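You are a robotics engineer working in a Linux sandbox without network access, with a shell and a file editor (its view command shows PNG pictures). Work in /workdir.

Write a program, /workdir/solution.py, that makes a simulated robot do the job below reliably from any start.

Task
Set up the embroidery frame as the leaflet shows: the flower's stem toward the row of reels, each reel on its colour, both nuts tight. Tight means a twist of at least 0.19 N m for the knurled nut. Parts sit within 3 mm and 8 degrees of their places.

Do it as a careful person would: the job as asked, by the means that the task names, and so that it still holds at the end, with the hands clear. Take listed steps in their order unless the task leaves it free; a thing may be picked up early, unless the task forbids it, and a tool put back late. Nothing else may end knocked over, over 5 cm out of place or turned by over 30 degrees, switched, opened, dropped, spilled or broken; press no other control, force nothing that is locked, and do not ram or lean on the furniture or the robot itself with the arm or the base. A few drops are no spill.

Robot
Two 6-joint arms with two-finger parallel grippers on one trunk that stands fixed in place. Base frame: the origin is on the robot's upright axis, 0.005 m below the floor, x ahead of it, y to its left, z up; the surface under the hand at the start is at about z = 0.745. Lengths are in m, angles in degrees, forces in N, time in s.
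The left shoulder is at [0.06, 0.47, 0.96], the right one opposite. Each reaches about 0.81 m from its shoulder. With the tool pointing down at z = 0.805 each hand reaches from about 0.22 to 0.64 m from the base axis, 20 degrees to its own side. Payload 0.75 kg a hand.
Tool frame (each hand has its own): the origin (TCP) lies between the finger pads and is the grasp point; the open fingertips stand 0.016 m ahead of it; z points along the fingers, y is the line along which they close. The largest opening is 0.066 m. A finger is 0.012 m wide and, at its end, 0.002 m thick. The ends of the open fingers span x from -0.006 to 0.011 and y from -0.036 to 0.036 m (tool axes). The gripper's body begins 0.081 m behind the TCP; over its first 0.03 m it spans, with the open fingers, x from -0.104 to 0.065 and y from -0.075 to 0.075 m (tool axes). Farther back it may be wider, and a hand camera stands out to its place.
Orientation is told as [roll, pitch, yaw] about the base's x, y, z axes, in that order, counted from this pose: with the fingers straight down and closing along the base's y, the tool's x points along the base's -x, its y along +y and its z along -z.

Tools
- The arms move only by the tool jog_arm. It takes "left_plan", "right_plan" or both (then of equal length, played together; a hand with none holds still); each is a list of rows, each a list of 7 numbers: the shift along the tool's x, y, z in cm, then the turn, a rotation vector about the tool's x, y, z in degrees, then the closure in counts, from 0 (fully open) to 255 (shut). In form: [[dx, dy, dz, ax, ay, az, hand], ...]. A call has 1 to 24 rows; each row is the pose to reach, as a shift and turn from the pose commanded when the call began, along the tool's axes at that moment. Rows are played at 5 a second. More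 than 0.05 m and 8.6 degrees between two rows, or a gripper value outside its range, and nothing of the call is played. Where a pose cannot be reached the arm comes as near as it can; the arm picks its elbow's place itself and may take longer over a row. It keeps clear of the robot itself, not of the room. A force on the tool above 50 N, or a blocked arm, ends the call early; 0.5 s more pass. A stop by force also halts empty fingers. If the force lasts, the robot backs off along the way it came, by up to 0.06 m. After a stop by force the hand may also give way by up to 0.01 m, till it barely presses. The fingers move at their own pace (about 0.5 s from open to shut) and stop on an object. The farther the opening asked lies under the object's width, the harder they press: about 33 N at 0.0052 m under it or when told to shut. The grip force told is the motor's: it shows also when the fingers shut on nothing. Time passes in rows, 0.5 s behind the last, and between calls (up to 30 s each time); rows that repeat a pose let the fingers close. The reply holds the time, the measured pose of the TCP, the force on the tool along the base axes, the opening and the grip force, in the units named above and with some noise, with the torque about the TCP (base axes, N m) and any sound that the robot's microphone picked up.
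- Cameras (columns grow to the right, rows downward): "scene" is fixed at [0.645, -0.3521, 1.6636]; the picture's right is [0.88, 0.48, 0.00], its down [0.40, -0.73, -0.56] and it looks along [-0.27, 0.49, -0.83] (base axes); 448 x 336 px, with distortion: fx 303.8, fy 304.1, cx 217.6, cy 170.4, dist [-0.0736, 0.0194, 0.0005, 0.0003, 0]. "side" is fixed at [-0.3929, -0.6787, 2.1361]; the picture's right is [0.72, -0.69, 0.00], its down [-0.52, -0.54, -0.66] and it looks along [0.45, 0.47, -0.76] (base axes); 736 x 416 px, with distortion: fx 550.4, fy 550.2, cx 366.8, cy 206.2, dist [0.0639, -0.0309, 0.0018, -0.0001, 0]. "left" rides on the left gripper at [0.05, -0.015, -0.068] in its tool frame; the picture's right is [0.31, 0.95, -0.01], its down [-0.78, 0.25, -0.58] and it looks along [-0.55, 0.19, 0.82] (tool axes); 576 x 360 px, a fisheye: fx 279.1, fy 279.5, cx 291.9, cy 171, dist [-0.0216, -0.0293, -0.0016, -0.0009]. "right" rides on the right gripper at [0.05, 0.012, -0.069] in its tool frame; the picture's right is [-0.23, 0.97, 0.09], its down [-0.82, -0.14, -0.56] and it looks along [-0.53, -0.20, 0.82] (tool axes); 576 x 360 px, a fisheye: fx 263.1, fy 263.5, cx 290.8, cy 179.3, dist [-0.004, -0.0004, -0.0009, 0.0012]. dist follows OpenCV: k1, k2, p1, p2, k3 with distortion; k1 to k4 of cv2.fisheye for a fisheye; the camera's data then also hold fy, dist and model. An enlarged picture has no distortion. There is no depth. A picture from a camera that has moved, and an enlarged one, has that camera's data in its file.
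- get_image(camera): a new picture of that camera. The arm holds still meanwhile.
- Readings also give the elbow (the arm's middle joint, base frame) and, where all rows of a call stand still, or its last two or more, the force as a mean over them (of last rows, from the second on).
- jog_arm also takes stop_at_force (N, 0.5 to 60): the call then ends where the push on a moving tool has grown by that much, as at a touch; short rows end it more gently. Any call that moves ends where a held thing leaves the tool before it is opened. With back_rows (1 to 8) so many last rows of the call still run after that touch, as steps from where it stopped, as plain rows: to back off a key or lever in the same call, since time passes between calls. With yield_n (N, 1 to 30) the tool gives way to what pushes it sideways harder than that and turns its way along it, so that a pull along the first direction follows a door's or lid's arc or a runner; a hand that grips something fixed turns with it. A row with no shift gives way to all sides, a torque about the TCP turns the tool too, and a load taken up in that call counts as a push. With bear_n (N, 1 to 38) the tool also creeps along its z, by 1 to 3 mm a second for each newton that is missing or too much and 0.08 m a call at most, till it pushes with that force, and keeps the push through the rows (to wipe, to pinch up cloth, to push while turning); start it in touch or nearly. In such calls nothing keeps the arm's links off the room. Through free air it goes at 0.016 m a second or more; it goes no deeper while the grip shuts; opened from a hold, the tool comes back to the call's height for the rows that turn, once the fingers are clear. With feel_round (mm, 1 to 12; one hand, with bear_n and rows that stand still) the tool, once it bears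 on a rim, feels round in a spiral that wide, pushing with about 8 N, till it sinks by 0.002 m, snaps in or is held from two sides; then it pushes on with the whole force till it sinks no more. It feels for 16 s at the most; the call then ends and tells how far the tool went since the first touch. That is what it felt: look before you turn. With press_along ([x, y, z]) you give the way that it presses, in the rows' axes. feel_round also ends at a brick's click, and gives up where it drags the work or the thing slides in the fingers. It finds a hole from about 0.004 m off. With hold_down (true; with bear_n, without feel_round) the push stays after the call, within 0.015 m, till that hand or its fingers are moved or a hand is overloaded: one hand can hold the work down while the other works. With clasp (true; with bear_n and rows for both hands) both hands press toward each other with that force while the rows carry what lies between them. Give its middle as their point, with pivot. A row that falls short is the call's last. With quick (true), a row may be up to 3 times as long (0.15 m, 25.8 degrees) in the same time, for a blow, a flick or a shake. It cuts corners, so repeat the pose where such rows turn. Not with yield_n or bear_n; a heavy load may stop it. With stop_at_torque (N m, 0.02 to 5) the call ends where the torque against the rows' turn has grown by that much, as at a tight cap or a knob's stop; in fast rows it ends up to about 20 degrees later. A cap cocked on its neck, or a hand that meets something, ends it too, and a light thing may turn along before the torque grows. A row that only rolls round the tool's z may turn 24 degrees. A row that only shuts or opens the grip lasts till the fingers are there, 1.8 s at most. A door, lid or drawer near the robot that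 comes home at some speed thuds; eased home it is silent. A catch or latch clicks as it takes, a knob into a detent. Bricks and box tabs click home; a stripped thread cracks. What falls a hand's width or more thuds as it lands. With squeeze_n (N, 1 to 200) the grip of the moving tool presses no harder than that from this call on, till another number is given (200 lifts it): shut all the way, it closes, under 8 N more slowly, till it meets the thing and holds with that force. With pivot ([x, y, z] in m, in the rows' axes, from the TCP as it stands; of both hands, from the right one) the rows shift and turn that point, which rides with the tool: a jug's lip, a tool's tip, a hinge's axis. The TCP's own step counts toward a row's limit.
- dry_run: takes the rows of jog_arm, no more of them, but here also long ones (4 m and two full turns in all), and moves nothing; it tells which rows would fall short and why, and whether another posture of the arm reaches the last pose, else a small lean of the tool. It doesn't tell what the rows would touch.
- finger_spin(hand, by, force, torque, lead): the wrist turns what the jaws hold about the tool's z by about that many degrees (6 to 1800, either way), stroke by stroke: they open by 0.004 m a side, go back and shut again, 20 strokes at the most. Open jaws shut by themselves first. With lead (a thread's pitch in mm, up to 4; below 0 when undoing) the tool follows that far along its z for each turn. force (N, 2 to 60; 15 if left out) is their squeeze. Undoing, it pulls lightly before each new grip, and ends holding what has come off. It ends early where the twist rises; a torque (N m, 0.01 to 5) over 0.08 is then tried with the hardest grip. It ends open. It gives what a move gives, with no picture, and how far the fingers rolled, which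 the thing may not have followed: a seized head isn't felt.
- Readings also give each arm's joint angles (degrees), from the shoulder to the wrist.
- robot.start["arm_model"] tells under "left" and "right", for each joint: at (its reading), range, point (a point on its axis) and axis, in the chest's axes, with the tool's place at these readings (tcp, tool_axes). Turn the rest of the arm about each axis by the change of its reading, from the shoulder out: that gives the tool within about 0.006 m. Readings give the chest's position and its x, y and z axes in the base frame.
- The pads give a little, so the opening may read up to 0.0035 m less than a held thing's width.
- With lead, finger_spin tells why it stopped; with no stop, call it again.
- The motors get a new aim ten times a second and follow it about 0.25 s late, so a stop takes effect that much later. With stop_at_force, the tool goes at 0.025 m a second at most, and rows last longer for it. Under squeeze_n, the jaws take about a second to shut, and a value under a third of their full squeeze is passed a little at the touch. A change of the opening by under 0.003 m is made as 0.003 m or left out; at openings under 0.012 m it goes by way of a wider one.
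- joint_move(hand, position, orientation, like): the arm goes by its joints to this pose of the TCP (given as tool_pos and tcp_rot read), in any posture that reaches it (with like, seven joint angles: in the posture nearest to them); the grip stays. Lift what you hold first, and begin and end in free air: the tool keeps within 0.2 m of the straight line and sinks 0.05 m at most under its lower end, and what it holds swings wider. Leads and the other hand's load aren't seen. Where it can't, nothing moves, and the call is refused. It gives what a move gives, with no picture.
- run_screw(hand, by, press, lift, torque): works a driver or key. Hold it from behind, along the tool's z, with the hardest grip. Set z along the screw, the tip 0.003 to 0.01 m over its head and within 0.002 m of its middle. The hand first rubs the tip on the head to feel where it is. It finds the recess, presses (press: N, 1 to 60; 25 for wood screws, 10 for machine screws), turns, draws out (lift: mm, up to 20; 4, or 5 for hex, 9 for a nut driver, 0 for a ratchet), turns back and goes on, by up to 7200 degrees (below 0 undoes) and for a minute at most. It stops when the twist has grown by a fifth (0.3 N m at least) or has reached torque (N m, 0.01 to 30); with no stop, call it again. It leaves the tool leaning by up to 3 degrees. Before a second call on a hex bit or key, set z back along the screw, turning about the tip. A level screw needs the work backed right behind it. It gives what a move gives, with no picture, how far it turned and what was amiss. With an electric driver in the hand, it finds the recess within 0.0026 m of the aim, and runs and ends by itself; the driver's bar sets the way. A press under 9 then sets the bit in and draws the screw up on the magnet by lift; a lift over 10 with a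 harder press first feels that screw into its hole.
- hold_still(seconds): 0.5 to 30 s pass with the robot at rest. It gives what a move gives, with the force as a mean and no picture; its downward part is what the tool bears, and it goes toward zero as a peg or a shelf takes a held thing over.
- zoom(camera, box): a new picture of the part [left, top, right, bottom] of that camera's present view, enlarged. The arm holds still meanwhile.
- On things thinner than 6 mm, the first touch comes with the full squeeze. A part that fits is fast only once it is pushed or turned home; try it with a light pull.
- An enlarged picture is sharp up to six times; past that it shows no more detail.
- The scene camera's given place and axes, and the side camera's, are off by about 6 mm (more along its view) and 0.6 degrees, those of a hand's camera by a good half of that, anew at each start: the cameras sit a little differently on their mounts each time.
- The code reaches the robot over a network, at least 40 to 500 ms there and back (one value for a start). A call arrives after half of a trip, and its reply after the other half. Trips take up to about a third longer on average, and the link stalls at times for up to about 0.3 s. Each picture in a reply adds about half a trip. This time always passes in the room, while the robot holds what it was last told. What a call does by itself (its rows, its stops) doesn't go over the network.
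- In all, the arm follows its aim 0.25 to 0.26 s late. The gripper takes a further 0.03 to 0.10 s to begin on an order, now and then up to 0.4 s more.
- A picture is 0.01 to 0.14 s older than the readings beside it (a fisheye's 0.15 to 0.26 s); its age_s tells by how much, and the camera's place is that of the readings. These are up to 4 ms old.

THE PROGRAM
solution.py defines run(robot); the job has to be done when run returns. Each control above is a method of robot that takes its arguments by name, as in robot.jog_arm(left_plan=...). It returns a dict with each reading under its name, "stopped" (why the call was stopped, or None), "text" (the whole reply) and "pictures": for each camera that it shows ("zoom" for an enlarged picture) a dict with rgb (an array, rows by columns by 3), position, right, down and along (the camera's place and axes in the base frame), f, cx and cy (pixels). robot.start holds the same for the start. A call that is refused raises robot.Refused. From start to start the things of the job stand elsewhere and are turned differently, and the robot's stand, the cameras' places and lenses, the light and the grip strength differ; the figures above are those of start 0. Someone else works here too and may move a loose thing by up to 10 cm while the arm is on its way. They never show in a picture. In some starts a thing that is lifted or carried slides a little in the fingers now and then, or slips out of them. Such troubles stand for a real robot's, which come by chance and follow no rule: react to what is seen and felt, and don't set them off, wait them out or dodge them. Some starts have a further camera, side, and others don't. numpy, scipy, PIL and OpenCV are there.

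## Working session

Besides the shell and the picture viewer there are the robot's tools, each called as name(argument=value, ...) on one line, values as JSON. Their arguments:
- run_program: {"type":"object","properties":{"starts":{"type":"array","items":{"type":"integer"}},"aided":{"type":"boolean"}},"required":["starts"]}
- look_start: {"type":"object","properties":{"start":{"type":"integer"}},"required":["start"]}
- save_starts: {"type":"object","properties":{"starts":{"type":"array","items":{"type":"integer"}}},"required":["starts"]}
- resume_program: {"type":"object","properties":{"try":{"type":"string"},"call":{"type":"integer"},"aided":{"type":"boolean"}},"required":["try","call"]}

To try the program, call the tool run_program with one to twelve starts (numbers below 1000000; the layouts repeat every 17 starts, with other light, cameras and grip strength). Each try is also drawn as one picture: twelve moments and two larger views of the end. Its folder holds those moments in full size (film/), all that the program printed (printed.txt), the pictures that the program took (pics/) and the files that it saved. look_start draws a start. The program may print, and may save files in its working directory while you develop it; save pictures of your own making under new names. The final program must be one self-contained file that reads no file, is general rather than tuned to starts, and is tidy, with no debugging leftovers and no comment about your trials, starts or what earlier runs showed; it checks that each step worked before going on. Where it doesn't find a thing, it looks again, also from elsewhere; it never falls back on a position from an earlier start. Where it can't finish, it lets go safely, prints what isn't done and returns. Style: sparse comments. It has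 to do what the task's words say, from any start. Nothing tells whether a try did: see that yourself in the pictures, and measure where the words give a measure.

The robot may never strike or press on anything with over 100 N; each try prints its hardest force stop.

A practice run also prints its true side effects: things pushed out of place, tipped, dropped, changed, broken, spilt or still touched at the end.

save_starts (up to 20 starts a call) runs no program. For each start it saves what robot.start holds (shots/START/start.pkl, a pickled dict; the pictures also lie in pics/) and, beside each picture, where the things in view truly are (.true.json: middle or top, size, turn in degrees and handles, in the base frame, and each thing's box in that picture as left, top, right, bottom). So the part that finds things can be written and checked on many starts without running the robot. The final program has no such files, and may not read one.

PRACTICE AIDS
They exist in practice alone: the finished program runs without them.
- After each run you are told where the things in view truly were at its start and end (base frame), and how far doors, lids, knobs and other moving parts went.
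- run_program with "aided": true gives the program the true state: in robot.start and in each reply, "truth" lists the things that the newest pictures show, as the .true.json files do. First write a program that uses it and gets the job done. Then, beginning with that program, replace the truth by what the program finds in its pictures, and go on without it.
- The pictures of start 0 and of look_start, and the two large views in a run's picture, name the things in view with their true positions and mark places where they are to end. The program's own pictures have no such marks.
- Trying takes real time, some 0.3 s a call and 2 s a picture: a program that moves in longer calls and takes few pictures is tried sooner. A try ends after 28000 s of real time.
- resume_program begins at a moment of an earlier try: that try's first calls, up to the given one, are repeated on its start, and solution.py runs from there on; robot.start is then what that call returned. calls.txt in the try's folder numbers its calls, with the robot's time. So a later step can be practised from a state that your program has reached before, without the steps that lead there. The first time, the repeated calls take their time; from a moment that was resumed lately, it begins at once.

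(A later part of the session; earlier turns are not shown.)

```bash
cd /workdir && cat src/f_find.py src/g_arm.py
```

```text
# ---------------------------------------------------------------- finding things

# For each kind: the height of the face that is sought, the grid (mm), the turns tried (degrees), its telling colour.
SIGNS = {
    'base': (23, 7, range(0, 180, 6), WOOD),
    'leaflet': (4, 7, range(-135, -44, 3), WHITE),
    'cradle': (11, 4, range(0, 180, 9), WOOD),
    'ring': (10, 4, range(0, 180, 9), DARK),
    'hoop': (6, 4, range(0, 360, 20), PETAL),
    'cushion': (24, 3, [0], RED),
    'post': (50, 2, [0], DARK),
    'nut': (15, 2, [0], CHROME),
    **{name: (38, 2, [0], SHAPES[name][1].colours[0]) for name in FLOSS},
}


def signs(kind, tips):
    if not tips or kind not in FALLEN:
        return SIGNS[kind]
    height, turns = (1.4 * RADIUS[kind], range(0, 360, 20)) if tips == 1 else (HEIGHT[kind], [0])
    return height, SIGNS[kind][1], turns, FALLEN[kind][0].colours[0]


def tones(rgb):
    return np.log(np.asarray(rgb, np.float32) + 25) @ np.array([[1, 0, 0], [-1, -1, 1], [0, 1, 0]], np.float32)


def likeness(rgb, colour):
    """How well pixels have a colour, from 0 to 1. Small things come out paler than they are."""
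    miss, hue = tones(rgb) - tones(colour), (tones(colour) - tones(MAT)) * [1, 1, 0]
    miss = miss - np.clip(miss @ hue / (hue @ hue + 1e-6), -.35, 0)[..., None] * hue
    return 1 / (1 + (norm(miss / ([.05, .07, .3] + .12 * np.abs(hue))) / 2.2) ** 4)


@functools.lru_cache(None)
def template(kind, tips, turn):
    """A thing's colours from above with a margin of mat, and the weight of each."""
    height, step = signs(kind, tips)[:2]
    solids, T = (FALLEN if tips else SHAPES)[kind], pose(-UP * 50, rot_z(turn * DEG)) @ tipped(kind, tips, 1.)
    half = step * (int(max(norm(apply(T, s.middle)[:2]) + s.reach for s in solids) / MM / step) + 3)
    points = lattice([-half] * 2, [half + 1] * 2, step) * MM
    depth, colour, owner = (a.reshape(*points.shape[:2], -1)
                            for a in cast([(solids, T, 1.)], unit(level(points, -50).reshape(-1, 3))))
    face = np.abs(50 - depth[..., 0] - height * MM) < .035
    margin = cv2.dilate(face.astype(np.uint8), cv2.getStructuringElement(cv2.MORPH_ELLIPSE, (7, 7)))
    weight = np.float32(face | (margin > 0) & (owner[..., 0] < 0))
    return cv2.GaussianBlur(colour, (0, 0), .7), weight / weight.sum()


def concordance(rgb, colours, weight):
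    """How well the contrasts about each point of a picture agree with a template's, up to 1."""
    picture, pattern = (tones(c) * np.float32([2, 1.3, 1]) for c in (rgb, colours))
    pattern -= (pattern * weight[..., None]).sum((0, 1))
    common = sum(cv2.filter2D(picture[..., c], -1, pattern[..., c] * weight) for c in range(3))
    variance = cv2.filter2D((picture ** 2).sum(-1), -1, weight) - (cv2.filter2D(picture, -1, weight) ** 2).sum(-1)
    return 2 * common / (variance + (pattern ** 2 * weight[..., None]).sum())


class Sight:
    """A picture with its colours balanced on the mat, set against the estimate."""

    def __init__(self, world, shot):
        self.world, self.shot = world, shot
        pixels = lattice([0, 0], shot.size + 3, 4)
        rays, eye = shot.rays(pixels), world.eye(shot)
        self.items, placed, _ = world.scene(shot)
        depth, self.owner = (a.reshape(rays.shape[:2]) for a in cast(placed, rays.reshape(-1, 3))[::2])
        self.rays = rays @ eye[:3, :3].T
        depth = np.minimum(depth, (world.table - eye[2, 3]) / np.minimum(self.rays[..., 2], -1e-6))
        self.ground = eye[:3, 3] + self.rays * depth[..., None]
        self.rgb = shot.sample(pixels) * shot.shows(rays)[..., None]
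        middle = (np.abs(self.ground[..., :2] - [.5, .05]) < [.27, .5]).all(-1)
        rgb = self.rgb[middle & (self.owner < 0) & (self.rgb[..., 1] > 65)]
        if len(rgb) > 400:
            purple = (.35 * rgb[:, 0] + .65 * rgb[:, 2]) / rgb[:, 1]
            world.gain[shot.camera] = MAT / np.median(rgb[purple > np.quantile(purple, .85) - .03], 0)
        self.gain = world.gain.get(shot.camera, 1.)

    def colours(self, points, ignored=()):
        """The colours at a grid of points, and where the picture has a clear view of them."""
        P = apply(inverse(self.world.eye(self.shot)), points)
        pixels = self.shot.project(P)
        cell = np.round(np.clip(pixels, 0, self.shot.size - 1) / 4).astype(int)
        blocks = np.array([item not in ignored for item in self.items] + [False])
        clear = self.shot.shows(P) & ~blocks[self.owner[cell[..., 1], cell[..., 0]]]
        return self.shot.sample(pixels) * self.gain, clear

    def chart(self):
        """Notes where the mat lies bare."""
        rgb, clear = self.colours(level(CELLS, self.world.table))
        self.world.mat |= clear & (np.maximum(likeness(rgb, MAT), likeness(rgb * 1.4, MAT)) > .75)

    def candidates(self, kind, ignored, tips=0):
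        height, step, turns, _ = signs(kind, tips)
        size, table = MM * (1 if kind == 'leaflet' else self.world.scale), self.world.table
        points = lattice(*AREA, step * size)
        rgb, clear = self.colours(level(points, table + height * size), ignored)
        x, y, w, h = cv2.boundingRect(cv2.dilate(clear.astype(np.uint8), np.ones((9, 9))))
        if not w:
            return
        rgb[~clear] = MAT
        rgb, points = rgb[y:y + h, x:x + w], points[y:y + h, x:x + w]
        scores = np.array([concordance(rgb, *template(kind, tips, turn)) for turn in turns])
        best = scores.max(0)
        peaks = np.argwhere((best == cv2.dilate(best, np.ones((9, 9)))) & (best > .35))
        for i, j in sorted(peaks, key=lambda p: -best[p[0], p[1]])[:3 if len(turns) > 1 else 7]:
            turn = rot_z(turns[scores[:, i, j].argmax()] * DEG)
            yield pose([*points[i, j], table], turn) @ tipped(kind, tips, self.world.scale)

    def agreement(self, body):
        """How well the picture has the body's telling colour, over how many pixels, and its share in view."""
        items, placed, _ = self.world.scene(self.shot)
        i, tips = items.index(body), quarters(self.world.pose(body))
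        solids, T, scale = placed[i]
        corners = self.shot.project(apply(T, outline(self.shot, solids, T, scale)[0] * scale))
        low, high = np.clip([corners.min(0), corners.max(0)], -self.shot.size, 2 * self.shot.size)
        step = max((high - low).max() / 45, 1)
        pixels = lattice(low, high + 1, step).reshape(-1, 2)
        rays = self.shot.rays(pixels)
        _, colour, owner = cast(placed, rays)
        shown = (owner == i) & self.shot.shows(rays)
        telling = shown & (colour == signs(body.kind, tips)[3]).all(1)
        if not telling.any():
            return 0, 0, 0
        rgb = self.shot.sample(pixels[None, telling]) * self.gain
        rivals = FLOSS if body.kind in FLOSS else [body.kind]
        like = {kind: likeness(rgb, signs(kind, tips)[3]).mean() for kind in rivals}
        return (2 * like[body.kind] - sum(like.values()), telling.sum() * step ** 2,
                shown.sum() / (cast([placed[i]], rays)[2] == 0).sum())

    def peg_colours(self, T):
        """The colours under the pegs of a base at this pose, if they show there."""
        points = level(np.array(PEGS)[:, None] + circle(12, 12), BOARD_TOP) * MM * self.world.scale
        rgb, clear = self.colours(apply(T, points), self.world.bodies)
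        shares = {name: (likeness(rgb, colour) * clear).mean(1) for name, colour in FLOSS.items()}
        order = max(itertools.permutations(FLOSS), key=lambda o: sum(shares[n][i] for i, n in enumerate(o)))
        return order if np.median([shares[n][i] for i, n in enumerate(order)]) > .5 else None

    def flower(self, T, body):
        """The hoop's pose, turned to where its bloom is seen."""
        points = lattice([-45, -45], [46, 46], 2)
        rgb, clear = self.colours(apply(T, level(points, 1.5) * MM * self.world.scale), [body])
        x, y = (points * (likeness(rgb, PETAL) * clear * (norm(points) < 45))[..., None]).sum((0, 1))
        return T @ pose(R=rot_z(np.arctan2(-x, y)))

    def confirms(self, body, start=None):
        world, T = self.world, self.world.pose(body)
        slack = (30 if body.kind in ('base', 'leaflet') else 2.5 * SIGNS[body.kind][1]) * MM
        limit = slack * self.shot.focal[0] / norm(T[:3, 3] - world.eye(self.shot)[:3, 3])
        share, count = world.fit(self.shot, [body], limit, start).get(body, (0, 0))
        if share < .5 or count < 14:
            return False
        like, area, in_view = self.agreement(body)
        # Much in a room is as brown as a post.
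        return (like > (.42 / share if body.kind == 'post' else .5) and area > 45
                and in_view > (.35 if body is world.base and world.pegs else .55))

    def find(self, body, tips=0):
        """Looks for a body anywhere on the table, tipped by so many quarter turns."""
        world = self.world
        doubt = spread(40, 0, 0, 10 if len(signs(body.kind, tips)[2]) > 1 else 0)
        for T in self.candidates(body.kind, [body], tips):
            if body.kind == 'leaflet' and abs(T[1, 3] - world.pose(world.base)[1, 3]) > .4:
                continue
            if any(quarters(P) == tips and norm(gap(P, T)[:2]) < .015 for P in body.mirages):
                continue
            with world.trial() as keep:
                world.put(body, None, T, doubt)
                if body.kind == 'hoop':
                    self.confirms(body)
                    world.put(body, None, self.flower(world.pose(body), body), doubt)
                if self.agreement(body)[0] > .25 and self.confirms(body):
                    return keep()
        return False

    def retrieve(self, body, loosen):
        """Looks for a body near where it was, after a function has widened the doubt about it."""
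        with self.world.trial() as keep:
            loosen()
            share, count = self.world.settle(self.shot, [body], 20, .75, 60).get(body, (0, 0))
            return count >= 14 and share > (.45 if self.agreement(body)[0] > .3 else .6) and keep()

    def anchor(self):
        """Finds the base, and with it a camera's error, however large."""
        world, base = self.world, self.world.base
        for T in [*self.candidates('base', world.bodies), *([world.pose(base)] if base.known else [])]:
            for T in (T, T @ pose(R=rot_z(np.pi))):
                if base.known and abs(heading(T @ inverse(world.pose(base)))) > (80 if base.missed else 25) * DEG:
                    continue
                with world.trial() as keep:
                    if not base.known or base.missed:
                        world.put(base, None, T, spread(40, 0, 0, 10))
                    if self.confirms(base, world.shifted(self.shot, T @ inverse(world.pose(base)))):
                        order = world.pegs or self.peg_colours(world.pose(base))
                        if order:
                            world.pegs, base.solids = order, base_solids(order)
                            world.anchored.add(self.shot.camera)
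                            return keep()
        return False


# ---------------------------------------------------------------- moving the arms

OPEN = .066


class Trouble(Exception):
    """A step did not work."""


def tool_pose(position, yaw, tilt=0.):
    """The tool pointing down, tilted toward the direction yaw, in which its camera looks."""
    return pose(position, rot_z(yaw) @ rot_y(-tilt) @ DOWN)


def beside_shoulder(hand, inward, distance, height, tilt=0., look=None):
    side = -np.sign(SHOULDER[hand][1]) * DEG
    place = SHOULDER[hand] + rot_z(side * inward)[0] * [distance, -distance, 0]
    return tool_pose([*place[:2], height], side * (inward if look is None else look), tilt * DEG)


def jacobian(hand, q, point):
    points, axes, _ = chain(hand, q)
    return np.c_[np.cross(axes, point - np.array(points)), axes].T


def gap(A, B):
    """The shift and turn, in base axes, from pose A to pose B."""
    return np.r_[B[:3, 3] - A[:3, 3], rotvec(B[:3, :3] @ A[:3, :3].T)]


def between(A, B, step=.008):
    d = gap(A, B)
    n = int(max(norm(d[:3]) / step, norm(d[3:]) / (3 * DEG))) + 1
    return [pose(A[:3, 3] + d[:3] * k / n, rot(d[3:] * k / n) @ A[:3, :3]) for k in range(1, n + 1)]


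def swing(hand, start, end, step=.028):
    length = norm(forward(hand, end)[:3, 3] - forward(hand, start)[:3, 3])
    n = int(1.3 * max(length / step, np.abs(end - start).max() / (6 * DEG))) + 1
    t = np.arange(1, n + 1) / n
    return list(start + np.outer(t - .1 * np.sin(2 * np.pi * t), end - start))


class Arm:
    """Drives one arm joint by joint, allowing for each joint's sag and friction."""
    SCATTER = np.array([.07, .12, .2, .15, .22, .2]) * DEG
    JUMP = np.array([.07, .06, .26, .13, .22, .13]) * DEG

    def __init__(self, rig, hand):
        self.rig, self.world, self.hand = rig, rig.world, hand
        self.command, self.synchronous, self.bias = None, False, np.zeros(6)
        self.opening = self.gape = OPEN

    @property
    def q(self):
        return self.world.joints[self.hand]

    @property
    def tool(self):
        return self.world.pose(self.hand)

    @property
    def width(self):
        return self.world.width[self.hand]

    @property
    def pressure(self):
        return self.rig.last[self.hand + '_contact_force'][2]

    def solve(self, T):
        q = joints_for(self.hand, inverse(self.world.footing(self.hand)) @ T)
        return q - self.world.bend(self.hand, q)

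    def _aim(self, q, direction):
        load = gravity(self.hand, q)
        sag = np.array([0, .14, .07, 0, .03, 0]) + load * [0, .15, .062, .65, .35, 0]
        friction = np.array([.17, .55, .4, .13, .23, .2]) + np.abs(load) * [0, .072, 0, 0, 0, 0]
        return q + (direction * friction - sag) * DEG - self.bias

    def synchronise(self):
        """Gives the arm a known command near where it stands, which has to be in free air."""
        T = forward(self.hand, self._aim(self.q, 0))
        angles = Rotation.from_matrix(T[:3, :3] @ DOWN).as_euler('xyz', degrees=True)
        try:
            self.rig.call('joint_move', hand=self.hand, position=T[:3, 3].tolist(), orientation=angles.tolist())
        except Trouble:
            T = T if self.command is None else self.command
        self.command, self.synchronous = T, True

    def send(self, poses, **options):
        """Plays commanded poses; tells why they were stopped, if they were."""
        rows, last = [], self.command
        for T in poses:
            d = gap(last, T)
            rows += between(last, T, .04) if norm(d[:3]) > .048 or norm(d[3:]) > 8.4 * DEG else [T]
            last = T
        closure = float(np.clip(255 * (1 - self.opening / OPEN), 0, 255))
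        for k in range(0, len(rows), 24):
            steps = [inverse(self.command) @ T for T in rows[k:k + 24]]
            plan = [[*(T[:3, 3] * 100).tolist(), *(rotvec(T[:3, :3]) / DEG).tolist(), closure] for T in steps]
            reply = self.rig.call('jog_arm', **{self.hand + '_plan': plan}, **options)
            self.command = rows[k:k + 24][-1]
            if reply['stopped'] or 'out of reach' in reply['text']:
                self.command, self.synchronous = forward(self.hand, self._aim(self.q, 0)), False
            if reply['stopped']:
                return reply['stopped']
        return None

    def follow(self, path, learn=True, jump=0., **options):
        last, direction, poses = self.q, np.zeros(6), []
        for q in path:
            direction = np.where(np.abs(q - last) > .01 * DEG, np.sign(q - last), direction)
            poses.append(forward(self.hand, self._aim(q, direction) - direction * jump))
            last = q
        before = self.pressure
        stopped = self.send(poses + poses[-1:], **options)
        if stopped and 'torque' not in stopped:
            raise Trouble(f'the {self.hand} arm was {stopped}')
        if self.pressure > max(before, 18 if learn else 28):
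            raise Trouble(f'the {self.hand} hand presses on something')
        if learn and self.synchronous and self.pressure < 9:
            miss = (self.q - last) * np.abs(direction)
            self.bias += .15 * miss + .7 * (miss - np.clip(miss, -2.5 * self.SCATTER, 2.5 * self.SCATTER))
            self.bias = np.clip(self.bias, -4 * DEG, 4 * DEG)
        return stopped

    def along(self, poses, **options):
        return self.follow(np.array([self.solve(T) for T in poses]) + self.q - self.solve(self.tool), **options)

    def line(self, target, step=.008, **options):
        self.along(between(self.tool, target, step), **options)

    def grip(self, opening):
        self.opening, self.gape = opening, opening or self.gape
        self.send([self.command] * 2)

    def nudge(self, error, point, weights, fixed=()):
        """Takes out an error of the pose about a point, with as few joints as are worth moving."""
        J, wish = weights @ jacobian(self.hand, self.q, point), weights @ error
        noise = (J ** 2).sum(0) * self.SCATTER ** 2
        best = (np.inf, None)
        free = [j for j in range(6) if j not in fixed]
        for used in itertools.chain.from_iterable(itertools.combinations(free, n + 1) for n in range(len(free))):
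            used = list(used)
            step = np.zeros(6)
            damping = np.eye(len(used)) / (5 * DEG) ** 2
            step[used] = np.linalg.solve(J[:, used].T @ J[:, used] + damping, J[:, used].T @ wish)
            step = np.sign(step) * np.maximum(np.abs(step), 1.2 * self.JUMP)
            cost = norm(wish - J @ step) ** 2 + .3 * noise[used].sum() + norm(step / (5 * DEG)) ** 2
            if cost < best[0]:
                best = cost, step
        self.follow([self.q + best[1]], jump=self.JUMP)


class Rig:
    """The robot, with every reading and picture passed on to the estimate."""

    def __init__(self, robot):
        self.robot, self.world, self.last = robot, World(), {}
        self._note(robot.start)
        self.lenses = {name: Shot(name, data) for name, data in robot.start['pictures'].items()}
        self.fixed = [name for name in ('side', 'scene') if name in self.lenses]
        for hand in HANDS:
            self.lenses[hand] = self.lenses.get(hand) or self.picture(hand)
            self.world.mount[hand] = inverse(self.world.read[hand]) @ self.lenses[hand].told
        self.arms = {hand: Arm(self, hand) for hand in HANDS}

    def _note(self, reply):
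        self.last.update(reply)
        for hand, mirror in zip(HANDS, (-1, 1)):
            if hand + '_tool_pos' in reply:
                R = Rotation.from_euler('xyz', reply[hand + '_tcp_rot'], degrees=True).as_matrix() @ DOWN
                read = pose(reply[hand + '_tool_pos'], R)
                q = np.delete(reply[hand + '_joint angles'], 2) * DEG * [mirror, 1, 1, mirror, 1, mirror]
                # The tool's reading is finer than those of the joints.
                weights = np.repeat([1 / (.05 * MM), 1 / (.03 * DEG)], 3)
                J = weights[:, None] * jacobian(hand, q, read[:3, 3])
                miss = weights * gap(forward(hand, q), read)
                q += np.linalg.solve(J.T @ J + np.eye(6) / (.06 * DEG) ** 2, J.T @ miss)
                self.world.moved(hand, read, q, reply[hand + '_gripper_width'])

    def call(self, name, **arguments):
        try:
            reply = getattr(self.robot, name)(**arguments)
        except self.robot.Refused as refusal:
            raise Trouble(f'{name} was refused ({refusal})') from refusal
        self._note(reply)
        return reply

    def picture(self, camera):
        return Shot(camera, self.call('get_image', camera=camera)['pictures'][camera])

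    def close_up(self, camera, point, radius):
        """An enlarged picture of what lies within a radius of a point."""
        lens = self.lenses[camera]
        P = apply(inverse(self.world.eye(lens)), point)
        half = np.clip(radius * lens.focal[0] / norm(P), 30, lens.size[1] / 2)
        middle = np.clip(lens.project(P), half, lens.size - half)
        corners = np.r_[middle - half, middle + half].astype(int).tolist()
        return Shot(camera, self.call('zoom', camera=camera, box=corners)['pictures']['zoom'])
```

```bash
cd /workdir && cat src/h_plan.py; cat dev/story.sh; cat dev/show.py
```

```text
# ---------------------------------------------------------------- planning

PAD = np.array([3.3, 0, 12]) * MM
CRUISE, FAR, STRETCH, NOTCH = .16, .06, .585, 7.5 * DEG
TILTS = np.array([0, 9, 18, 26, 33, 40, -9, -18, -26, -33]) * DEG
# For each kind: how high above its foot the fingertips end (mm), and into how many equal turns its places divide.
HOLDS = {'cushion': (10.5, 24), 'post': (37.5, 24), 'nut': (3, 24), **dict.fromkeys(FLOSS, (19, 24)),
         'cradle': (5.3, 2), 'ring': (1.8, 2), 'hoop': (8.6, 1)}
WALLS = {'cradle': (66, 74), 'ring': (59, 74), 'hoop': (57, 64)}

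Grasp = collections.namedtuple('Grasp', 'tool width cost')
Carry = collections.namedtuple('Carry', 'cost hand grasp source goal')


def grasps(kind, scale):
    """Ways to hold a part, as poses of the tool in the part's frame."""
    def pinch(x, angle, yaw, tip, width, cost):
        for tilt in TILTS:
            z = tip * scale + 3.7 * np.cos(tilt) + 5 * abs(np.sin(tilt))
            pad = PAD * [.25, 1, 1] if kind == 'nut' and not tilt else PAD
            tool = pose(R=rot_z(angle * DEG)) @ tool_pose([x * scale * MM, 0, z * MM], yaw * DEG, tilt) @ pose(-pad)
            yield Grasp(tool, width * scale * MM, cost + (tilt / (30 * DEG)) ** 2)

    tip = HOLDS[kind][0]
    if kind not in WALLS:
        return list(pinch(0, 0, 0, tip, 2 * RADIUS[kind], 0))
    inner, outer = WALLS[kind]
    angles = range(0, 360, 15) if kind == 'hoop' else range(30, 151, 15)
    return [grasp for angle in angles for yaw in (-90, 90)
            for grasp in pinch((inner + outer) / 2, angle, yaw, tip, outer - inner, 0)]


def tumbling_grasps(kind, scale):
    """Ways to hold a fallen part: by its middle to tip it by a quarter turn; by or near its ends to get it clear."""
    height, width = HEIGHT[kind] * MM * scale, 2 * RADIUS[kind] * MM * scale
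    middle = UP * height * {'nut': .7, 'cushion': .4}.get(kind, .5)
    ends = [pose(UP * height / 2, rot([side * 90 * DEG, 0, 0])) for side in (-1, 1)]
    sides = [tool_pose(middle, 0, (tilt + 90 * k) * DEG) for tilt in (-18, 0, 22, 46, 50, 54) for k in range(4)]
    necks = [tool_pose(middle + UP * side * max(height - width, 0), 0, tilt * DEG)
             for side in (-.7, .7) for tilt in (90, 270)]
    return [Grasp(T @ pose(-PAD), span, cost)
            for tools, span, cost in ((sides, width, 0), (ends, height, 1), (necks, width, 1.5)) for T in tools]


def turns(T, count):
    return [T @ pose(R=rot_z(2 * np.pi * k / count)) for k in range(count)]


def strain(q):
    """The cost of a posture, infinite near the joints' limits and where the arm or wrist is straight."""
    _, shoulder, elbow, forearm, wrist, roll = q / DEG
    margins = ((elbow - 32) / 30, (150 - elbow) / 15, (68 - shoulder) / 8, (wrist - 14) / 20, (121 - wrist) / 12,
               (100 - abs(forearm)) / 60, (166 - abs(roll)) / 15)
    return np.inf if min(margins) < 0 else 1.5 * sum((1 - m) ** 2 for m in margins if m < 1) + (roll / 250) ** 2


def above(hand, T, height, stretch=STRETCH):
    """A pose higher up, drawn toward the shoulder if the arm needs that."""
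    T = raised(T, height)
    wrist = T[:3, 3] - T[:3, 2] * HAND_LENGTH - SHOULDER[hand]
    T[:2, 3] -= unit(wrist[:2]) * max(0, norm(wrist[:2]) - np.sqrt(max(stretch ** 2 - wrist[2] ** 2, .04)))
    return T


@functools.lru_cache(None)
def hull(opening):
    """Points over the hand, and the room that each needs."""
    points = [solid.skin(spacing) + [0, side * opening / 2, 0]
              for side in FINGERS for solid, spacing in zip(FINGERS[side], (.008, .016, .05, .05, .02))]
    points = np.vstack(points + [solid.skin(.025) for solid in LINKS[2]])
    return points, MM + .11 * np.hypot(15.7 * MM - points[:, 2], .6 * points[:, 0])


def distances(obstacles, points):
    flat = points.reshape(-1, 3)
    least = np.full(len(flat), FAR)
    for solids, T, scale in obstacles:
        local = apply(inverse(T), flat) / scale
        for solid in solids:
            offset = local - solid.middle
            near = np.flatnonzero(np.einsum('ij,ij->i', offset, offset) < (solid.reach + FAR) ** 2)
            if len(near):
                least[near] = np.minimum(least[near], solid.distance(local[near]) * scale)
    return least.reshape(points.shape[:-1])


class Planner:
    def __init__(self, world):
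        self.world = world

    def obstacles(self, without=None):
        world = self.world
        bodies = [body for body in world.bodies if body.known and body is not without]
        return ([(body.solids, world.pose(body), world.size(body)) for body in bodies] + [(PLATFORM, np.eye(4), 1.)]
                + [(WALL, world.pose(body), 1.) for body in bodies if body.kind == 'leaflet'])

    def on_mat(self, points):
        cell = np.clip(np.round((points[..., :2] - AREA[0]) / CELL), 0, np.array(CELLS.shape[1::-1]) - 1).astype(int)
        return self.world.mat[cell[..., 1], cell[..., 0]]

    def crowding(self, tools, opening, obstacles):
        """The cost of each pose of the hand for coming near things, or low over what is not the mat."""
        skin, room = hull(round(opening, 3))
        points = np.array([apply(T, skin) for T in tools])
        height = points[..., 2] - self.world.table
        free = distances(obstacles, points)
        ratio = (np.minimum(free, height) / room).min(1)
        strange = (height < .15) & (free == FAR) & ~self.on_mat(points)
        return np.where(ratio < .6, np.inf, 3 * np.maximum(1.7 - ratio, 0) ** 2) + 2 * strange.mean(1)

    def stances(self, hand, body, T, ways):
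        """For each grasp, the least cost of holding a part at a place, and the turn of the part that has it."""
        options = turns(T, HOLDS[body.kind][1])
        tools = np.array(options)[None] @ np.array([grasp.tool for grasp in ways])[:, None]
        back, offset = inverse(self.world.footing(hand)), self.world.x[self.world.offset[hand]]
        lift = pose(UP * (.095 if body.kind == 'post' and T[2, 3] > self.world.table + .01 else .035))
        cost = np.array([[strain(joints_for(hand, back @ lift @ tool) - offset) if tool[2, 2] < -.55 else np.inf
                          for tool in row] for row in tools])
        obstacles = self.obstacles(body) + [(body.solids, T, self.world.scale)]
        for width in {grasp.width for grasp in ways}:
            able = np.isfinite(cost) & [[grasp.width == width] for grasp in ways]
            if able.any():
                cost[able] += [strain(joints_for(hand, back @ tool) - offset) for tool in tools[able]]
                cost[able] = cost[able] / 2 + self.crowding(tools[able], width + .012, obstacles)
        return cost.min(1), [options[k] for k in cost.argmin(1)]

    def resting_places(self, body, tips=0):
        """Free spots, on the mat or the base's board, that both arms may reach or that one reaches with ease."""
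        world, wide = self.world, body.kind in WALLS
        radius = max(RADIUS[body.kind], HEIGHT[body.kind] / 2 * tips) * MM * world.scale
        spots = level(CELLS.reshape(-1, 2), world.table)
        on_board = (np.abs(apply(inverse(world.pose(world.base)), spots)[:, :2]) < np.array([.115, .093])
                    * world.scale - radius).all(1) & (not wide and not quarters(world.pose(body)))
        borne = self.on_mat(spots[:, None, :2] + np.vstack([circle(radius + .015, 12), circle(radius / 2, 4)]))
        spots[on_board, 2] += BOARD_TOP * MM * world.scale
        spots = spots[on_board | (borne.mean(1) > .9)]
        column = np.vstack([level(circle(radius, int(radius / .004)), z) for z in (.008, .03, .06)])
        obstacles = [(solids[1:] if solids is world.base.solids else solids, T, scale)
                     for solids, T, scale in self.obstacles(body)]
        free = distances(obstacles, spots[:, None] + column).min(1)
        low = spots[:, 2] == world.table
        board = [(world.base.solids[:1], world.pose(world.base), world.scale)]
        free[low] = np.minimum(free[low], distances(board, spots[low, None] + column).min(1))
        spots, free = spots[free > .012], free[free > .012]
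        reach = np.array([norm(spots[:, :2] - SHOULDER[hand][:2]) for hand in HANDS])
        chosen = []
        for cost, count in ((reach.max(0), 8), (np.abs(reach[0] - .45), 11), (np.abs(reach[1] - .45), 14)):
            for k in np.argsort(cost - np.minimum(free, .035) + np.maximum(.3 - spots[:, 0], 0)):
                if len(chosen) < count and all(norm(spots[k] - other) > .035 for other in chosen):
                    chosen.append(spots[k])
        places = [T @ tipped(body.kind, tips, world.scale)
                  for spot in chosen for T in turns(pose(spot), 7 if wide or tips else 1)]
        skin = np.vstack([solid.skin(.01) for solid in body.solids]) * world.scale
        return [T for T in places if not wide or distances(obstacles + board, apply(T, skin)).min() > .01]

    def carry(self, body, goal):
        """The next carry on a part's way to its goal, and whether it ends there. A fallen part is first stood up."""
        fallen = quarters(self.world.pose(body)) > 0
        ways = (tumbling_grasps if fallen else grasps)(body.kind, self.world.scale)
        own = np.array([grasp.cost for grasp in ways])

        def best(starts, ends):
            totals = {hand: starts[hand][0] + ends[hand][0] + own for hand in HANDS}
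            hand = min(HANDS, key=lambda h: totals[h].min())
            k = totals[hand].argmin()
            return Carry(totals[hand][k], hand, ways[k], starts[hand][1][k], ends[hand][1][k])

        def at(T):
            return {hand: self.stances(hand, body, T, ways) for hand in HANDS}

        start = at(self.world.pose(body))
        goals = [at(T) for T in (self.resting_places(body) if fallen else [])] or [at(goal)]
        first = min((best(start, end) for end in goals), key=lambda carry: carry.cost)
        cost, direct, detour = first.cost, not fallen, 3
        for T in self.resting_places(body, int(fallen)) if cost > detour * (1 + fallen) else ():
            middle = at(T)
            leg = best(start, middle)
            total = detour + .7 * leg.cost + min(best(middle, end).cost for end in goals)
            if total < cost:
                cost, first, direct = total, leg, False
        if not np.isfinite(cost):
            raise Trouble(f'no arm can carry the {body.kind}')
        return first, direct

    def sweep(self, arm, nut, tool, sense):
        """By how many notches a hand can turn about a nut from a pose."""
        tools = [turned(tool, self.world.pose(nut)[:3, 3], sense * k * NOTCH) for k in range(42)]
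        path = np.array([arm.solve(T) for T in tools])
        cost = self.crowding(tools, .038, self.obstacles()) + [strain(q) for q in path]
        able = (cost[1:] < cost[0] + 1.5) & (np.abs(np.diff(path, axis=0)).max(1) < 2.5 * NOTCH)
        return np.argmin(np.append(able, False))

    def stroke(self, arms, nut, seat):
        """The arm, the first pose about the nut's foot, and the notches of the longest stroke on a seated nut."""
        ways, options = grasps('nut', self.world.scale), []
        with self.world.trial():
            self.world.put(nut, None, seat, np.zeros(6))
            for arm in arms:
                for grasp, cost, T in zip(ways, *self.stances(arm.hand, nut, seat, ways)):
                    if np.isfinite(cost):
                        tool = raised(T @ grasp.tool, MM)
                        back, on = (self.sweep(arm, nut, tool, sense) for sense in (1, -1))
                        first = pose(R=rot_z(back * NOTCH)) @ pose(-T[:3, 3]) @ tool
                        options.append(((back + on) / (5 + cost + grasp.cost), arm, first, back + on))
        if not any(option[0] for option in options):
            raise Trouble('no arm can turn the nut')
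        return max(options, key=lambda option: option[0])[1:]

    def route(self, arm, goal, load=None):
        """A path of the joints to a pose, both at carrying height, that keeps clear of things and the other arm."""
        world, hand = self.world, arm.hand
        other, = set(HANDS) - {hand}
        obstacles = self.obstacles(load) + [(solids, T, 1.) for solids, T in world.links(other, world.pose(other))]
        obstacles.append(([box(-20, 30, -70, 70, -70, 16, BLACK)], world.pose(other), 1.))
        skin = hull(OPEN)[0]
        if load:
            skin = np.vstack([skin] + [apply(inverse(arm.tool) @ world.pose(load), solid.skin(.02) * world.scale)
                                       for solid in load.solids])
        options = []
        for height, stretch in ((None, None), (.05, .53), (.08, .45), (.1, .38), (.18, .45)):
            vias = [arm.solve(above(hand, T, height, stretch)) for T in (arm.tool, goal)] if height else []
            stops = [arm.q] + [q for q in vias if np.isfinite(strain(q))] + [arm.solve(goal)]
            path = [q for a, b in zip(stops, stops[1:]) for q in swing(hand, a, b)]
            free = distances(obstacles, np.array([apply(world.tool_at(hand, q), skin) for q in path])).min(1)
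            if free.min() >= min(.03, .8 * free[0], .8 * free[-1]) > 0:
                return path
            options.append((free.min(), path))
        free, path = max(options, key=lambda option: option[0])
        if free < .006:
            raise Trouble(f'the {hand} arm has no free way')
        return path

    def vantage(self, arm, point, distance, aside=0., steepness=80.):
        """A pose from which the hand's camera sees a point between the fingertips."""
        camera = self.world.mount[arm.hand][:3, 3]
        sight = camera + unit(np.array([.008, 0, .016]) - camera) * distance
        toward = point - SHOULDER[arm.hand]
        options = []
        for turn, slope in itertools.product((aside, aside / 2, 0), range(35, 111, 5)):
            T = tool_pose(point, np.arctan2(toward[1], toward[0]) + turn * DEG, (63 - slope) * DEG) @ pose(-sight)
            cost = strain(arm.solve(T)) + ((slope - steepness) / 20) ** 2 + ((turn - aside) / 30) ** 2
            options.append((cost + (T[2, 3] < self.world.table + CRUISE) * 100, T))
        obstacles = self.obstacles() + [(BACK, pose(UP * self.world.table), 1.)]
        for cost, T in sorted(options, key=lambda option: option[0]):
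            if cost < 100 and distances(obstacles, apply(T, hull(OPEN)[0])).min() > .04:
                return T
        return None


#!/bin/bash
# the main events of tries
for r in "$@"; do echo "## $r"; awk '/surveyed/{f=1} f' /workdir/runs/$r/dbg.txt | awk '/SURVEY/{s=1;print} /surveyed/{s=0} !s' | grep "SLIP\|TROUBLE\|carry \|found\|SURVEY\|RETRIEVE\|REFUSED" | sed 's/ [0-9]*s\]/]/; s/  */ /g; s/found \([a-z]*\) \([0-9]\) [a-z]* /found \1 \2 /' | cut -c1-${W:-100}; done
# usage: show.py run idx... [-raw] [-z]
exec(open('/workdir/dev/off.py').read())
ims=[];tags=[]
for a in sys.argv[1:]:
    if a[0]=='-': continue
    if '_' in a: run=a;L=load(run);S=snaps(run);continue
    i=int(a);w=world_of(S['pic',i]);sh=shot_of(L,i)
    if '-pre' not in sys.argv: print(i,fmt(w.observe(sh)))
    ims.append(cv2.resize(sh.rgb,None,fx=2,fy=2) if '-raw' in sys.argv else draw(w,sh,2));tags.append(f'{run} {i}')
    if '-c' in sys.argv and sh.model=='fisheye': ims[-1]=ims[-1][100:560,250:900]
c=2 if len(ims)<=4 else 3
mont(ims,'/workdir/pics/show.png',c,1500//c,(1060 if '-c' in sys.argv else 940)//c,tags)
```

```bash
cd /workdir && dev/story.sh 029_start216 | cut -c1-220 | tail -60
```

```text
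## 029_start216
[30] carry green right cost 0.2 tilt -0 False [0.3, -0.08, 0.743] tips 0 0 w 0.025
[48] carry green left cost 0.8 tilt 18 True [0.581, 0.118, 0.768] tips 0 0 w 0.025
[77] carry pink right cost 0.2 tilt -0 False [0.29, -0.04, 0.744] tips 0 0 w 0.025
[97] carry pink left cost 0.5 tilt 9 True [0.535, 0.122, 0.769] tips 0 0 w 0.025
[129] carry yellow right cost 0.2 tilt -0 False [0.29, -0.04, 0.744] tips 0 0 w 0.025
[136] found yellow 0 err [2.5 0.1 0.2] tilt 0.0/0
[136] RETRIEVE yellow True yellow err [2.4 0.1 0.2] tilt 0.0/0
[136] carry yellow right cost 0.4 tilt 18 False [0.36, 0.0, 0.769] tips 0 0 w 0.025
[155] carry yellow left cost 0.5 tilt 9 True [0.488, 0.127, 0.769] tips 0 0 w 0.025
[187] carry cushion right cost 0.3 tilt -0 False [0.3, -0.07, 0.744] tips 0 0 w 0.046
[207] carry cushion left cost 0.5 tilt 9 True [0.4, 0.132, 0.769] tips 0 0 w 0.046
[237] carry post right cost 2.5 tilt 40 True [0.559, 0.007, 0.769] tips 0 0 w 0.027
[271] carry post right cost 0.5 tilt 9 True [0.377, 0.025, 0.769] tips 0 0 w 0.027
[309] carry cradle left cost 1.7 tilt -9 True [0.471, 0.018, 0.821] tips 0 0 w 0.008
[371] RETRIEVE cradle True cradle err [0.5 0.8 7.4] tilt 2.9/5 yaw -5.5/-6.0
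[379] RETRIEVE cradle True cradle err [-0.2 -0.2 2.1] tilt 5.5/5 yaw -6.1/-6.0
[386] RETRIEVE cradle True cradle err [2. 0.4 0. ] tilt 6.0/6 yaw -6.1/-6.0
[391] TROUBLE the left arm was stopped in row 3 (left hand): the held thing left the tool; the comma
[488] TROUBLE the cradle is nowhere to be seen
[488] SURVEY
[591] TROUBLE the cradle is nowhere to be seen
```

```bash
cd /workdir && awk -F'[][ ]' '$2>=309 && $2<=425' runs/029_start216/dbg.txt | grep -v "nudge\|  moved" | sed 's/  */ /g' | cut -c1-240
```

```text
[309 554s] see right base:0.82/196 crad:0.26/2 ring:0.85/97 hoop:0.67/109 cush:0.59/11 pink:0.84/44 gree:0.62/5 yell:0.76/45 post:0.97/9 post:0.83/49 righ:0.87/105
[309 554s] placed post err [ 0.6 -0.6 0.1] tilt 0.1/0 [ 0.2 0.4 -0.2 -0.1 0.1 -0. ]
[309 554s] seat error [-0.2 0.4 -0.2 -0.1 -0. 0. ] True
[309 554s] === MARK advance cradle
[309 554s] carry cradle left cost 1.7 tilt -9 True [0.471, 0.018, 0.821] tips 0 0 w 0.008
[313 564s] grip right 66.0 -> 66.0 0.1
[315 570s] grip left 20.3 -> 20.4 0.1
[316 570s] see left crad:0.78/171 hoop:0.91/28 left:0.90/111
[319 574s] grip left 0.0 -> 7.1 33.0
[321 576s] see left crad:0.75/101 hoop:0.87/10 left:0.72/96 | cradle err [-1.2 0. 0.5] tilt 0.5/0 yaw -82.5/-82.0 doubt 0.79
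[325 584s] see left base:0.72/159 crad:0.60/65 ring:0.84/8 hoop:0.67/40 cush:0.69/16 post:0.74/33 post:0.70/7 left:0.63/95 | cradle err [ 0. -0.1 8.3] tilt 1.4/3 yaw -6.0/-6.0 doubt 0.53
[325 584s] enter
[327 586s] see left base:0.74/157 crad:0.65/68 hoop:0.86/14 cush:0.57/15 yell:1.00/2 post:0.52/34 post:0.62/7 left:0.63/94 | cradle err [0.7 0. 7.9] tilt 0.5/2 yaw -5.9/-6.0 doubt 0.47
[328 586s] see right z base:0.53/155 crad:0.09/412 ring:0.82/5 hoop:0.89/200 cush:0.39/5 pink:0.95/46 gree:0.31/21 yell:0.92/45 post:0.68/54 righ:0.72/56 | cradle err [0.7 0. 7.9] tilt 0.5/2 yaw -5.9/-6.0 doubt 0.47
[329 586s] see side z base:0.94/146 crad:0.45/66 ring:0.78/181 pink:0.74/33 post:0.91/2 nut:0.69/32 | cradle err [0.7 0.2 7.3] tilt 1.0/2 yaw -5.7/-6.0 doubt 0.25
[336 594s] see left base:0.81/156 crad:0.49/65 hoop:0.85/6 cush:0.50/15 yell:0.82/5 post:0.51/28 post:0.76/9 left:0.60/97 | cradle err [-0.1 0.3 5.5] tilt 0.7/2 yaw -5.8/-6.0 doubt 0.38
[336 594s] thrust cradle 0.4 [0. 0.] True [-1.2 0.4 -5. ] [-0.8 0.1 -5.9]
[337 594s] see left base:0.82/156 crad:0.51/65 hoop:0.82/6 cush:0.57/15 yell:0.85/5 post:0.53/27 post:0.80/9 left:0.60/97 | cradle err [-0. 0.3 5.6] tilt 0.7/2 yaw -5.8/-6.0 doubt 0.39
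[338 594s] see right z base:0.54/155 crad:0.13/407 ring:0.72/5 hoop:0.88/232 cush:0.45/1 pink:0.96/51 gree:0.38/10 yell:0.93/51 post:0.75/55 righ:0.78/58 | cradle err [-0. 0.4 5.6] tilt 0.7/2 yaw -5.8/-6.0 doubt 0.38
[339 594s] see side z base:0.95/141 crad:0.66/47 ring:0.77/178 pink:0.76/36 post:0.78/3 nut:0.70/32 | cradle err [0. 0.5 5.3] tilt 0.8/2 yaw -5.7/-6.0 doubt 0.21
[350 606s] see left base:0.77/138 crad:0.56/61 cush:0.60/14 yell:0.82/9 post:0.45/28 post:0.73/8 left:0.60/96 | cradle err [0.5 1. 6.4] tilt 1.5/5 yaw -5.5/-6.0 doubt 0.36
[351 606s] see right z base:0.61/166 crad:0.12/410 ring:0.78/11 hoop:0.89/234 pink:0.60/62 gree:0.54/8 yell:0.87/59 post:0.61/51 righ:0.88/61 | cradle err [0.6 1. 6.4] tilt 1.5/5 yaw -5.5/-6.0 doubt 0.35
[352 606s] see side z base:0.92/147 crad:0.59/42 ring:0.78/176 pink:0.72/33 post:0.98/2 nut:0.67/32 | cradle err [0.4 0.9 6.3] tilt 1.4/5 yaw -5.6/-6.0 doubt 0.22
[352 606s] thrust cradle 0.28 [0. 0.] False [-0.1 1.3 -0.7] [0.8 0.4 0.2]
[354 612s] see left base:0.74/142 crad:0.55/59 cush:0.64/14 yell:0.87/9 post:0.50/27 post:0.76/9 left:0.61/95 | cradle err [0.5 1.2 6.6] tilt 2.7/6 yaw -5.5/-6.0 doubt 0.35
[355 612s] see right z base:0.60/162 crad:0.13/409 ring:0.84/10 hoop:0.88/234 cush:0.50/1 pink:0.55/55 gree:0.46/7 yell:0.85/57 post:0.62/52 righ:0.88/61 | cradle err [0.5 1.2 6.6] tilt 2.7/6 yaw -5.5/-6.0 doubt 0.34
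[356 612s] see side z base:0.93/147 crad:0.55/46 ring:0.77/176 pink:0.74/32 post:0.95/2 nut:0.68/32 | cradle err [0.3 1. 6.5] tilt 2.5/6 yaw -5.6/-6.0 doubt 0.21
[356 612s] coax cradle False [-0.1 1.1 -2.1] [ 0.7 0.2 -0. ]
[358 614s] see left base:0.74/124 crad:0.57/64 hoop:0.82/9 cush:0.51/13 yell:0.97/6 post:0.52/26 post:0.92/4 left:0.58/96 | cradle err [ 0.5 -0.1 6.4] tilt 0.9/5 yaw -5.9/-6.0 doubt 0.37
[359 614s] see right z base:0.58/169 crad:0.12/403 ring:0.84/11 hoop:0.89/234 pink:0.64/64 gree:0.55/8 yell:0.91/60 post:0.71/49 righ:0.88/61 | cradle err [ 0.5 -0. 6.4] tilt 0.9/5 yaw -5.9/-6.0 doubt 0.36
[360 614s] see side z base:0.91/146 crad:0.58/41 ring:0.78/177 pink:0.77/31 post:0.99/2 nut:0.68/32 | cradle err [0.4 0.1 6.3] tilt 0.8/5 yaw -5.8/-6.0 doubt 0.23
[371 626s] see left base:0.70/137 crad:0.34/60 hoop:0.97/9 cush:0.59/14 yell:0.91/5 post:0.42/30 post:0.81/7 left:0.64/95 | cradle err [ 0.5 0.6 10.1] tilt 1.1/5 yaw -5.7/-6.0 doubt 1.27
[371 626s] RETRIEVE cradle True cradle err [0.5 0.8 7.4] tilt 2.9/5 yaw -5.5/-6.0
[372 626s] see right z base:0.61/181 crad:0.12/391 ring:0.87/10 hoop:0.88/234 pink:0.75/64 gree:0.58/9 yell:0.94/67 post:0.68/49 righ:0.81/60 | cradle err [0.6 0.8 7.4] tilt 2.9/5 yaw -5.5/-6.0 doubt 0.34
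[373 626s] see side z base:0.92/146 crad:0.45/92 ring:0.73/180 pink:0.74/32 post:0.92/2 nut:0.69/32 | cradle err [0.4 0.6 7.6] tilt 3.0/5 yaw -5.6/-6.0 doubt 0.24
[373 626s] thrust cradle 0.28 [0. 0.] False [-0.5 1.5 -1.2] [0.3 0.7 3.3]
[375 633s] see left base:0.71/140 crad:0.44/78 hoop:0.96/9 cush:0.59/14 yell:0.94/5 post:0.49/26 post:0.72/6 left:0.63/93 | cradle err [0.6 0.5 7.8] tilt 2.8/5 yaw -5.5/-6.0 doubt 0.35
[376 633s] see right z base:0.60/177 crad:0.09/399 ring:0.93/9 hoop:0.87/234 cush:0.00/1 pink:0.73/64 gree:0.59/9 yell:0.94/64 post:0.76/44 righ:0.80/60 | cradle err [0.7 0.5 7.9] tilt 2.8/5 yaw -5.5/-6.0 doubt 0.33
[377 633s] see side z base:0.88/147 crad:0.47/93 ring:0.76/184 pink:0.74/30 post:0.99/2 nut:0.70/32 | cradle err [0.4 0.4 7.7] tilt 2.9/5 yaw -5.6/-6.0 doubt 0.23
[377 633s] coax cradle False [-0.4 1.3 -1.2] [0.5 0.4 3.6]
[379 635s] see left base:0.70/160 crad:0.33/80 ring:0.77/6 hoop:0.97/6 cush:0.53/16 yell:0.75/13 post:0.39/32 post:0.69/11 left:0.65/94 | cradle err [ 0.5 0.7 11.1] tilt 0.5/5 yaw -5.5/-6.0 doubt 1.27
[379 635s] RETRIEVE cradle True cradle err [-0.2 -0.2 2.1] tilt 5.5/5 yaw -6.1/-6.0
[380 635s] see right z base:0.65/183 crad:0.76/386 ring:0.92/15 hoop:0.88/232 cush:0.86/1 pink:0.95/51 gree:0.89/16 yell:0.93/67 post:0.84/40 righ:0.85/62 | cradle err [-0.1 -0.5 1.1] tilt 4.6/5 yaw -6.0/-6.0 doubt 0.23
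[386 642s] see left base:0.70/162 crad:0.25/115 ring:0.29/18 hoop:0.92/12 cush:0.61/17 yell:0.64/16 post:0.45/30 post:0.75/15 left:0.72/96 | cradle err [ 1.5 -0.3 8.5] tilt 1.1/6 yaw -5.6/-6.0 doubt 1.35
[386 642s] RETRIEVE cradle True cradle err [2. 0.4 0. ] tilt 6.0/6 yaw -6.1/-6.0
[387 642s] see right z base:0.68/182 crad:0.73/388 ring:0.91/18 hoop:0.89/235 pink:0.95/60 gree:0.89/13 yell:0.92/67 post:0.79/42 righ:0.89/62 | cradle err [1.4 0.6 0.5] tilt 6.2/6 yaw -6.1/-6.0 doubt 0.24
[387 642s] thrust cradle 0.28 [0. 0.] False [ -0.8 0.5 -11. ] [-0.7 1.2 3. ]
[389 649s] see left base:0.76/151 crad:0.65/184 ring:0.74/8 hoop:0.87/10 cush:0.50/16 yell:0.60/16 post:0.74/16 post:0.86/10 left:0.72/97 | cradle err [1.3 0.6 0.1] tilt 5.3/5 yaw -6.1/-6.0 doubt 0.34
[390 649s] see right z base:0.66/182 crad:0.76/388 ring:0.89/18 hoop:0.90/235 pink:0.95/59 gree:0.89/13 yell:0.95/66 post:0.79/40 righ:0.89/62 | cradle err [ 1.2 0.4 -0. ] tilt 5.4/5 yaw -6.1/-6.0 doubt 0.22
[390 649s] coax cradle False [ -0.6 0.2 -10.9] [-0.6 1. 1.7]
[391 651s] STOPPED jog_arm stopped in row 3 (left hand): the held thing left the tool
[391 651s] TROUBLE the left arm was stopped in row 3 (left hand): the held thing left the tool; the commanded pose is now the measured one
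[392 652s] grip left 20.3 -> 20.1 0.0
[396 661s] grip left 66.0 -> 65.6 0.1
[397 661s] see left base:0.09/229 ring:0.74/164 hoop:0.71/115 cush:0.12/28 pink:0.13/27 gree:0.02/13 yell:0.15/27 post:0.22/24 post:0.16/21 nut:0.44/17 left:0.93/102
[397 661s] see left base:0.72/261 ring:0.75/164 hoop:0.71/115 cush:0.44/32 pink:0.70/27 gree:0.66/7 yell:0.63/27 post:0.16/24 post:0.13/26 nut:0.43/17 left:0.93/103
[397 661s] MISSED ['cradle']
[399 665s] see left base:0.58/197 ring:0.49/201 cush:0.28/8 pink:0.70/38 gree:0.34/38 yell:0.55/31 post:0.23/12 nut:0.41/20 nut:0.33/22 left:0.91/103
[399 665s] MISSED ['cradle']
[401 669s] see left base:0.64/243 ring:0.47/154 hoop:0.68/101 cush:0.44/21 pink:0.72/32 gree:0.75/10 yell:0.50/33 post:0.19/28 post:0.08/33 left:0.90/103
[401 669s] MISSED ['cradle']
[403 673s] see left base:0.67/245 ring:0.48/147 hoop:0.70/110 cush:0.38/21 pink:0.47/6 yell:0.71/27 post:0.29/24 post:0.20/23 nut:0.67/20 left:0.96/103
[403 673s] MISSED ['cradle']
[407 684s] see right base:0.61/229 crad:0.98/2 ring:0.89/214 hoop:0.59/103 cush:0.28/11 pink:0.59/32 gree:0.62/31 yell:0.51/33 post:0.17/26 post:0.19/27 nut:0.74/23 righ:0.94/101
[407 684s] MISSED ['cradle']
[409 689s] see right base:0.59/268 ring:0.83/32 hoop:0.61/98 cush:0.49/18 pink:0.64/40 gree:0.56/33 yell:0.38/41 post:0.54/6 post:0.04/10 righ:0.83/101
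[409 689s] MISSED ['cradle']
[412 694s] see right base:0.56/223 crad:0.89/2 ring:0.87/191 hoop:0.61/87 cush:0.45/14 pink:0.71/29 gree:0.66/30 yell:0.62/29 post:0.16/25 post:0.19/26 nut:0.55/21 righ:0.91/101
[412 694s] MISSED ['cradle']
[414 697s] see right base:0.78/57 ring:0.88/182 nut:0.52/22 nut:0.68/12 righ:0.95/100
[416 701s] see right base:0.73/57 post:0.41/13 ring:0.83/214 righ:0.93/101
[418 705s] see right base:0.61/210 ring:0.85/208 cush:0.49/24 yell:0.53/31 post:0.20/26 post:0.22/20 nut:0.85/4 nut:0.68/24 righ:0.93/101
[420 708s] see right base:0.67/227 ring:0.81/33 hoop:0.66/83 cush:0.46/13 pink:0.55/18 gree:0.49/18 yell:0.50/23 post:0.28/24 post:0.26/24 nut:0.57/20 nut:0.61/18 righ:0.78/74
[422 713s] see right righ:0.95/101 ring:0.93/113 nut:0.69/21
[424 717s] see right righ:0.97/101 ring:0.79/54
```

```bash
cd /workdir && dev/story.sh 029_start203 029_start200 | cut -c1-220 | awk '/##/{p=0;print} /carry ring/{p=1} p'
```

```text
## 029_start203
[329] carry ring left cost 0.2 tilt -9 True [0.428, 0.061, 0.838] tips 0 0 w 0.016
[367] carry nut right cost 2.6 tilt -18 False [0.24, 0.0, 0.737] tips 0 0 w 0.028
[381] TROUBLE the right arm was stopped in row 5 (right hand): the held thing left the tool; the com
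[387] found nut 0 
[391] found nut 0 
[401] carry nut right cost 2.6 tilt -18 False [0.24, 0.0, 0.737] tips 0 0 w 0.028
[407] RETRIEVE nut False 
[407] TROUBLE the nut is not where it was
[407] SURVEY
[435] carry nut right cost 2.6 tilt -18 False [0.24, 0.0, 0.737] tips 0 0 w 0.028
[454] carry nut left cost 2.7 tilt -18 True [0.42, 0.157, 0.857] tips 0 0 w 0.028
[486] RETRIEVE nut False nut err [ 2. -0.6 3.2] tilt 0.2/180
[486] TROUBLE the nut is not on its rod
[496] found nut 0 err [ 129.5 -52.1 -117.4] tilt 0.0/180
[503] TROUBLE no arm can carry the nut
[503] SURVEY
[529] carry nut right cost 2.7 tilt -18 False [0.24, 0.0, 0.737] tips 0 0 w 0.028
[547] carry nut left cost 2.8 tilt -18 True [0.42, 0.157, 0.857] tips 0 0 w 0.028
[606] TROUBLE the left hand presses on something
[621] carry nut left cost 3.3 tilt -18 True [0.419, 0.157, 0.857] tips 0 0 w 0.028
[680] TROUBLE the left hand presses on something
[687] SURVEY
[827] carry nut left cost 2.8 tilt -18 True [0.419, 0.157, 0.856] tips 0 0 w 0.028
[842] TROUBLE the left hand presses on something
## 029_start200
[343] carry ring left cost 0.3 tilt -9 True [0.475, 0.178, 0.838] tips 0 0 w 0.015
[374] carry nut left cost 0.0 tilt -0 True [0.486, 0.266, 0.856] tips 0 0 w 0.026
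[460] carry nut right cost 2.3 tilt 40 True [0.465, 0.089, 0.856] tips 0 0 w 0.026
[495] RETRIEVE nut False nut err [-115.6 25.7 110.7] tilt 0.0/180
[495] TROUBLE the nut is not where it was put
[504] found nut 1 err [-292.1 -584.9 5.1] tilt 90.0/180
[532] found nut 0 err [-0.4 2.7 -0.4] tilt 0.0/180
[534] TROUBLE no arm can carry the nut
[534] SURVEY
[561] TROUBLE no arm can carry the nut
[566] found nut 0 err [-1.4 2.3 -0.5] tilt 0.0/180
[568] TROUBLE no arm can carry the nut
[568] SURVEY
[595] TROUBLE no arm can carry the nut
[600] found nut 0 err [-1.2 1.9 -0.5] tilt 0.0/180
[602] TROUBLE no arm can carry the nut
[602] SURVEY
[629] TROUBLE no arm can carry the nut
```

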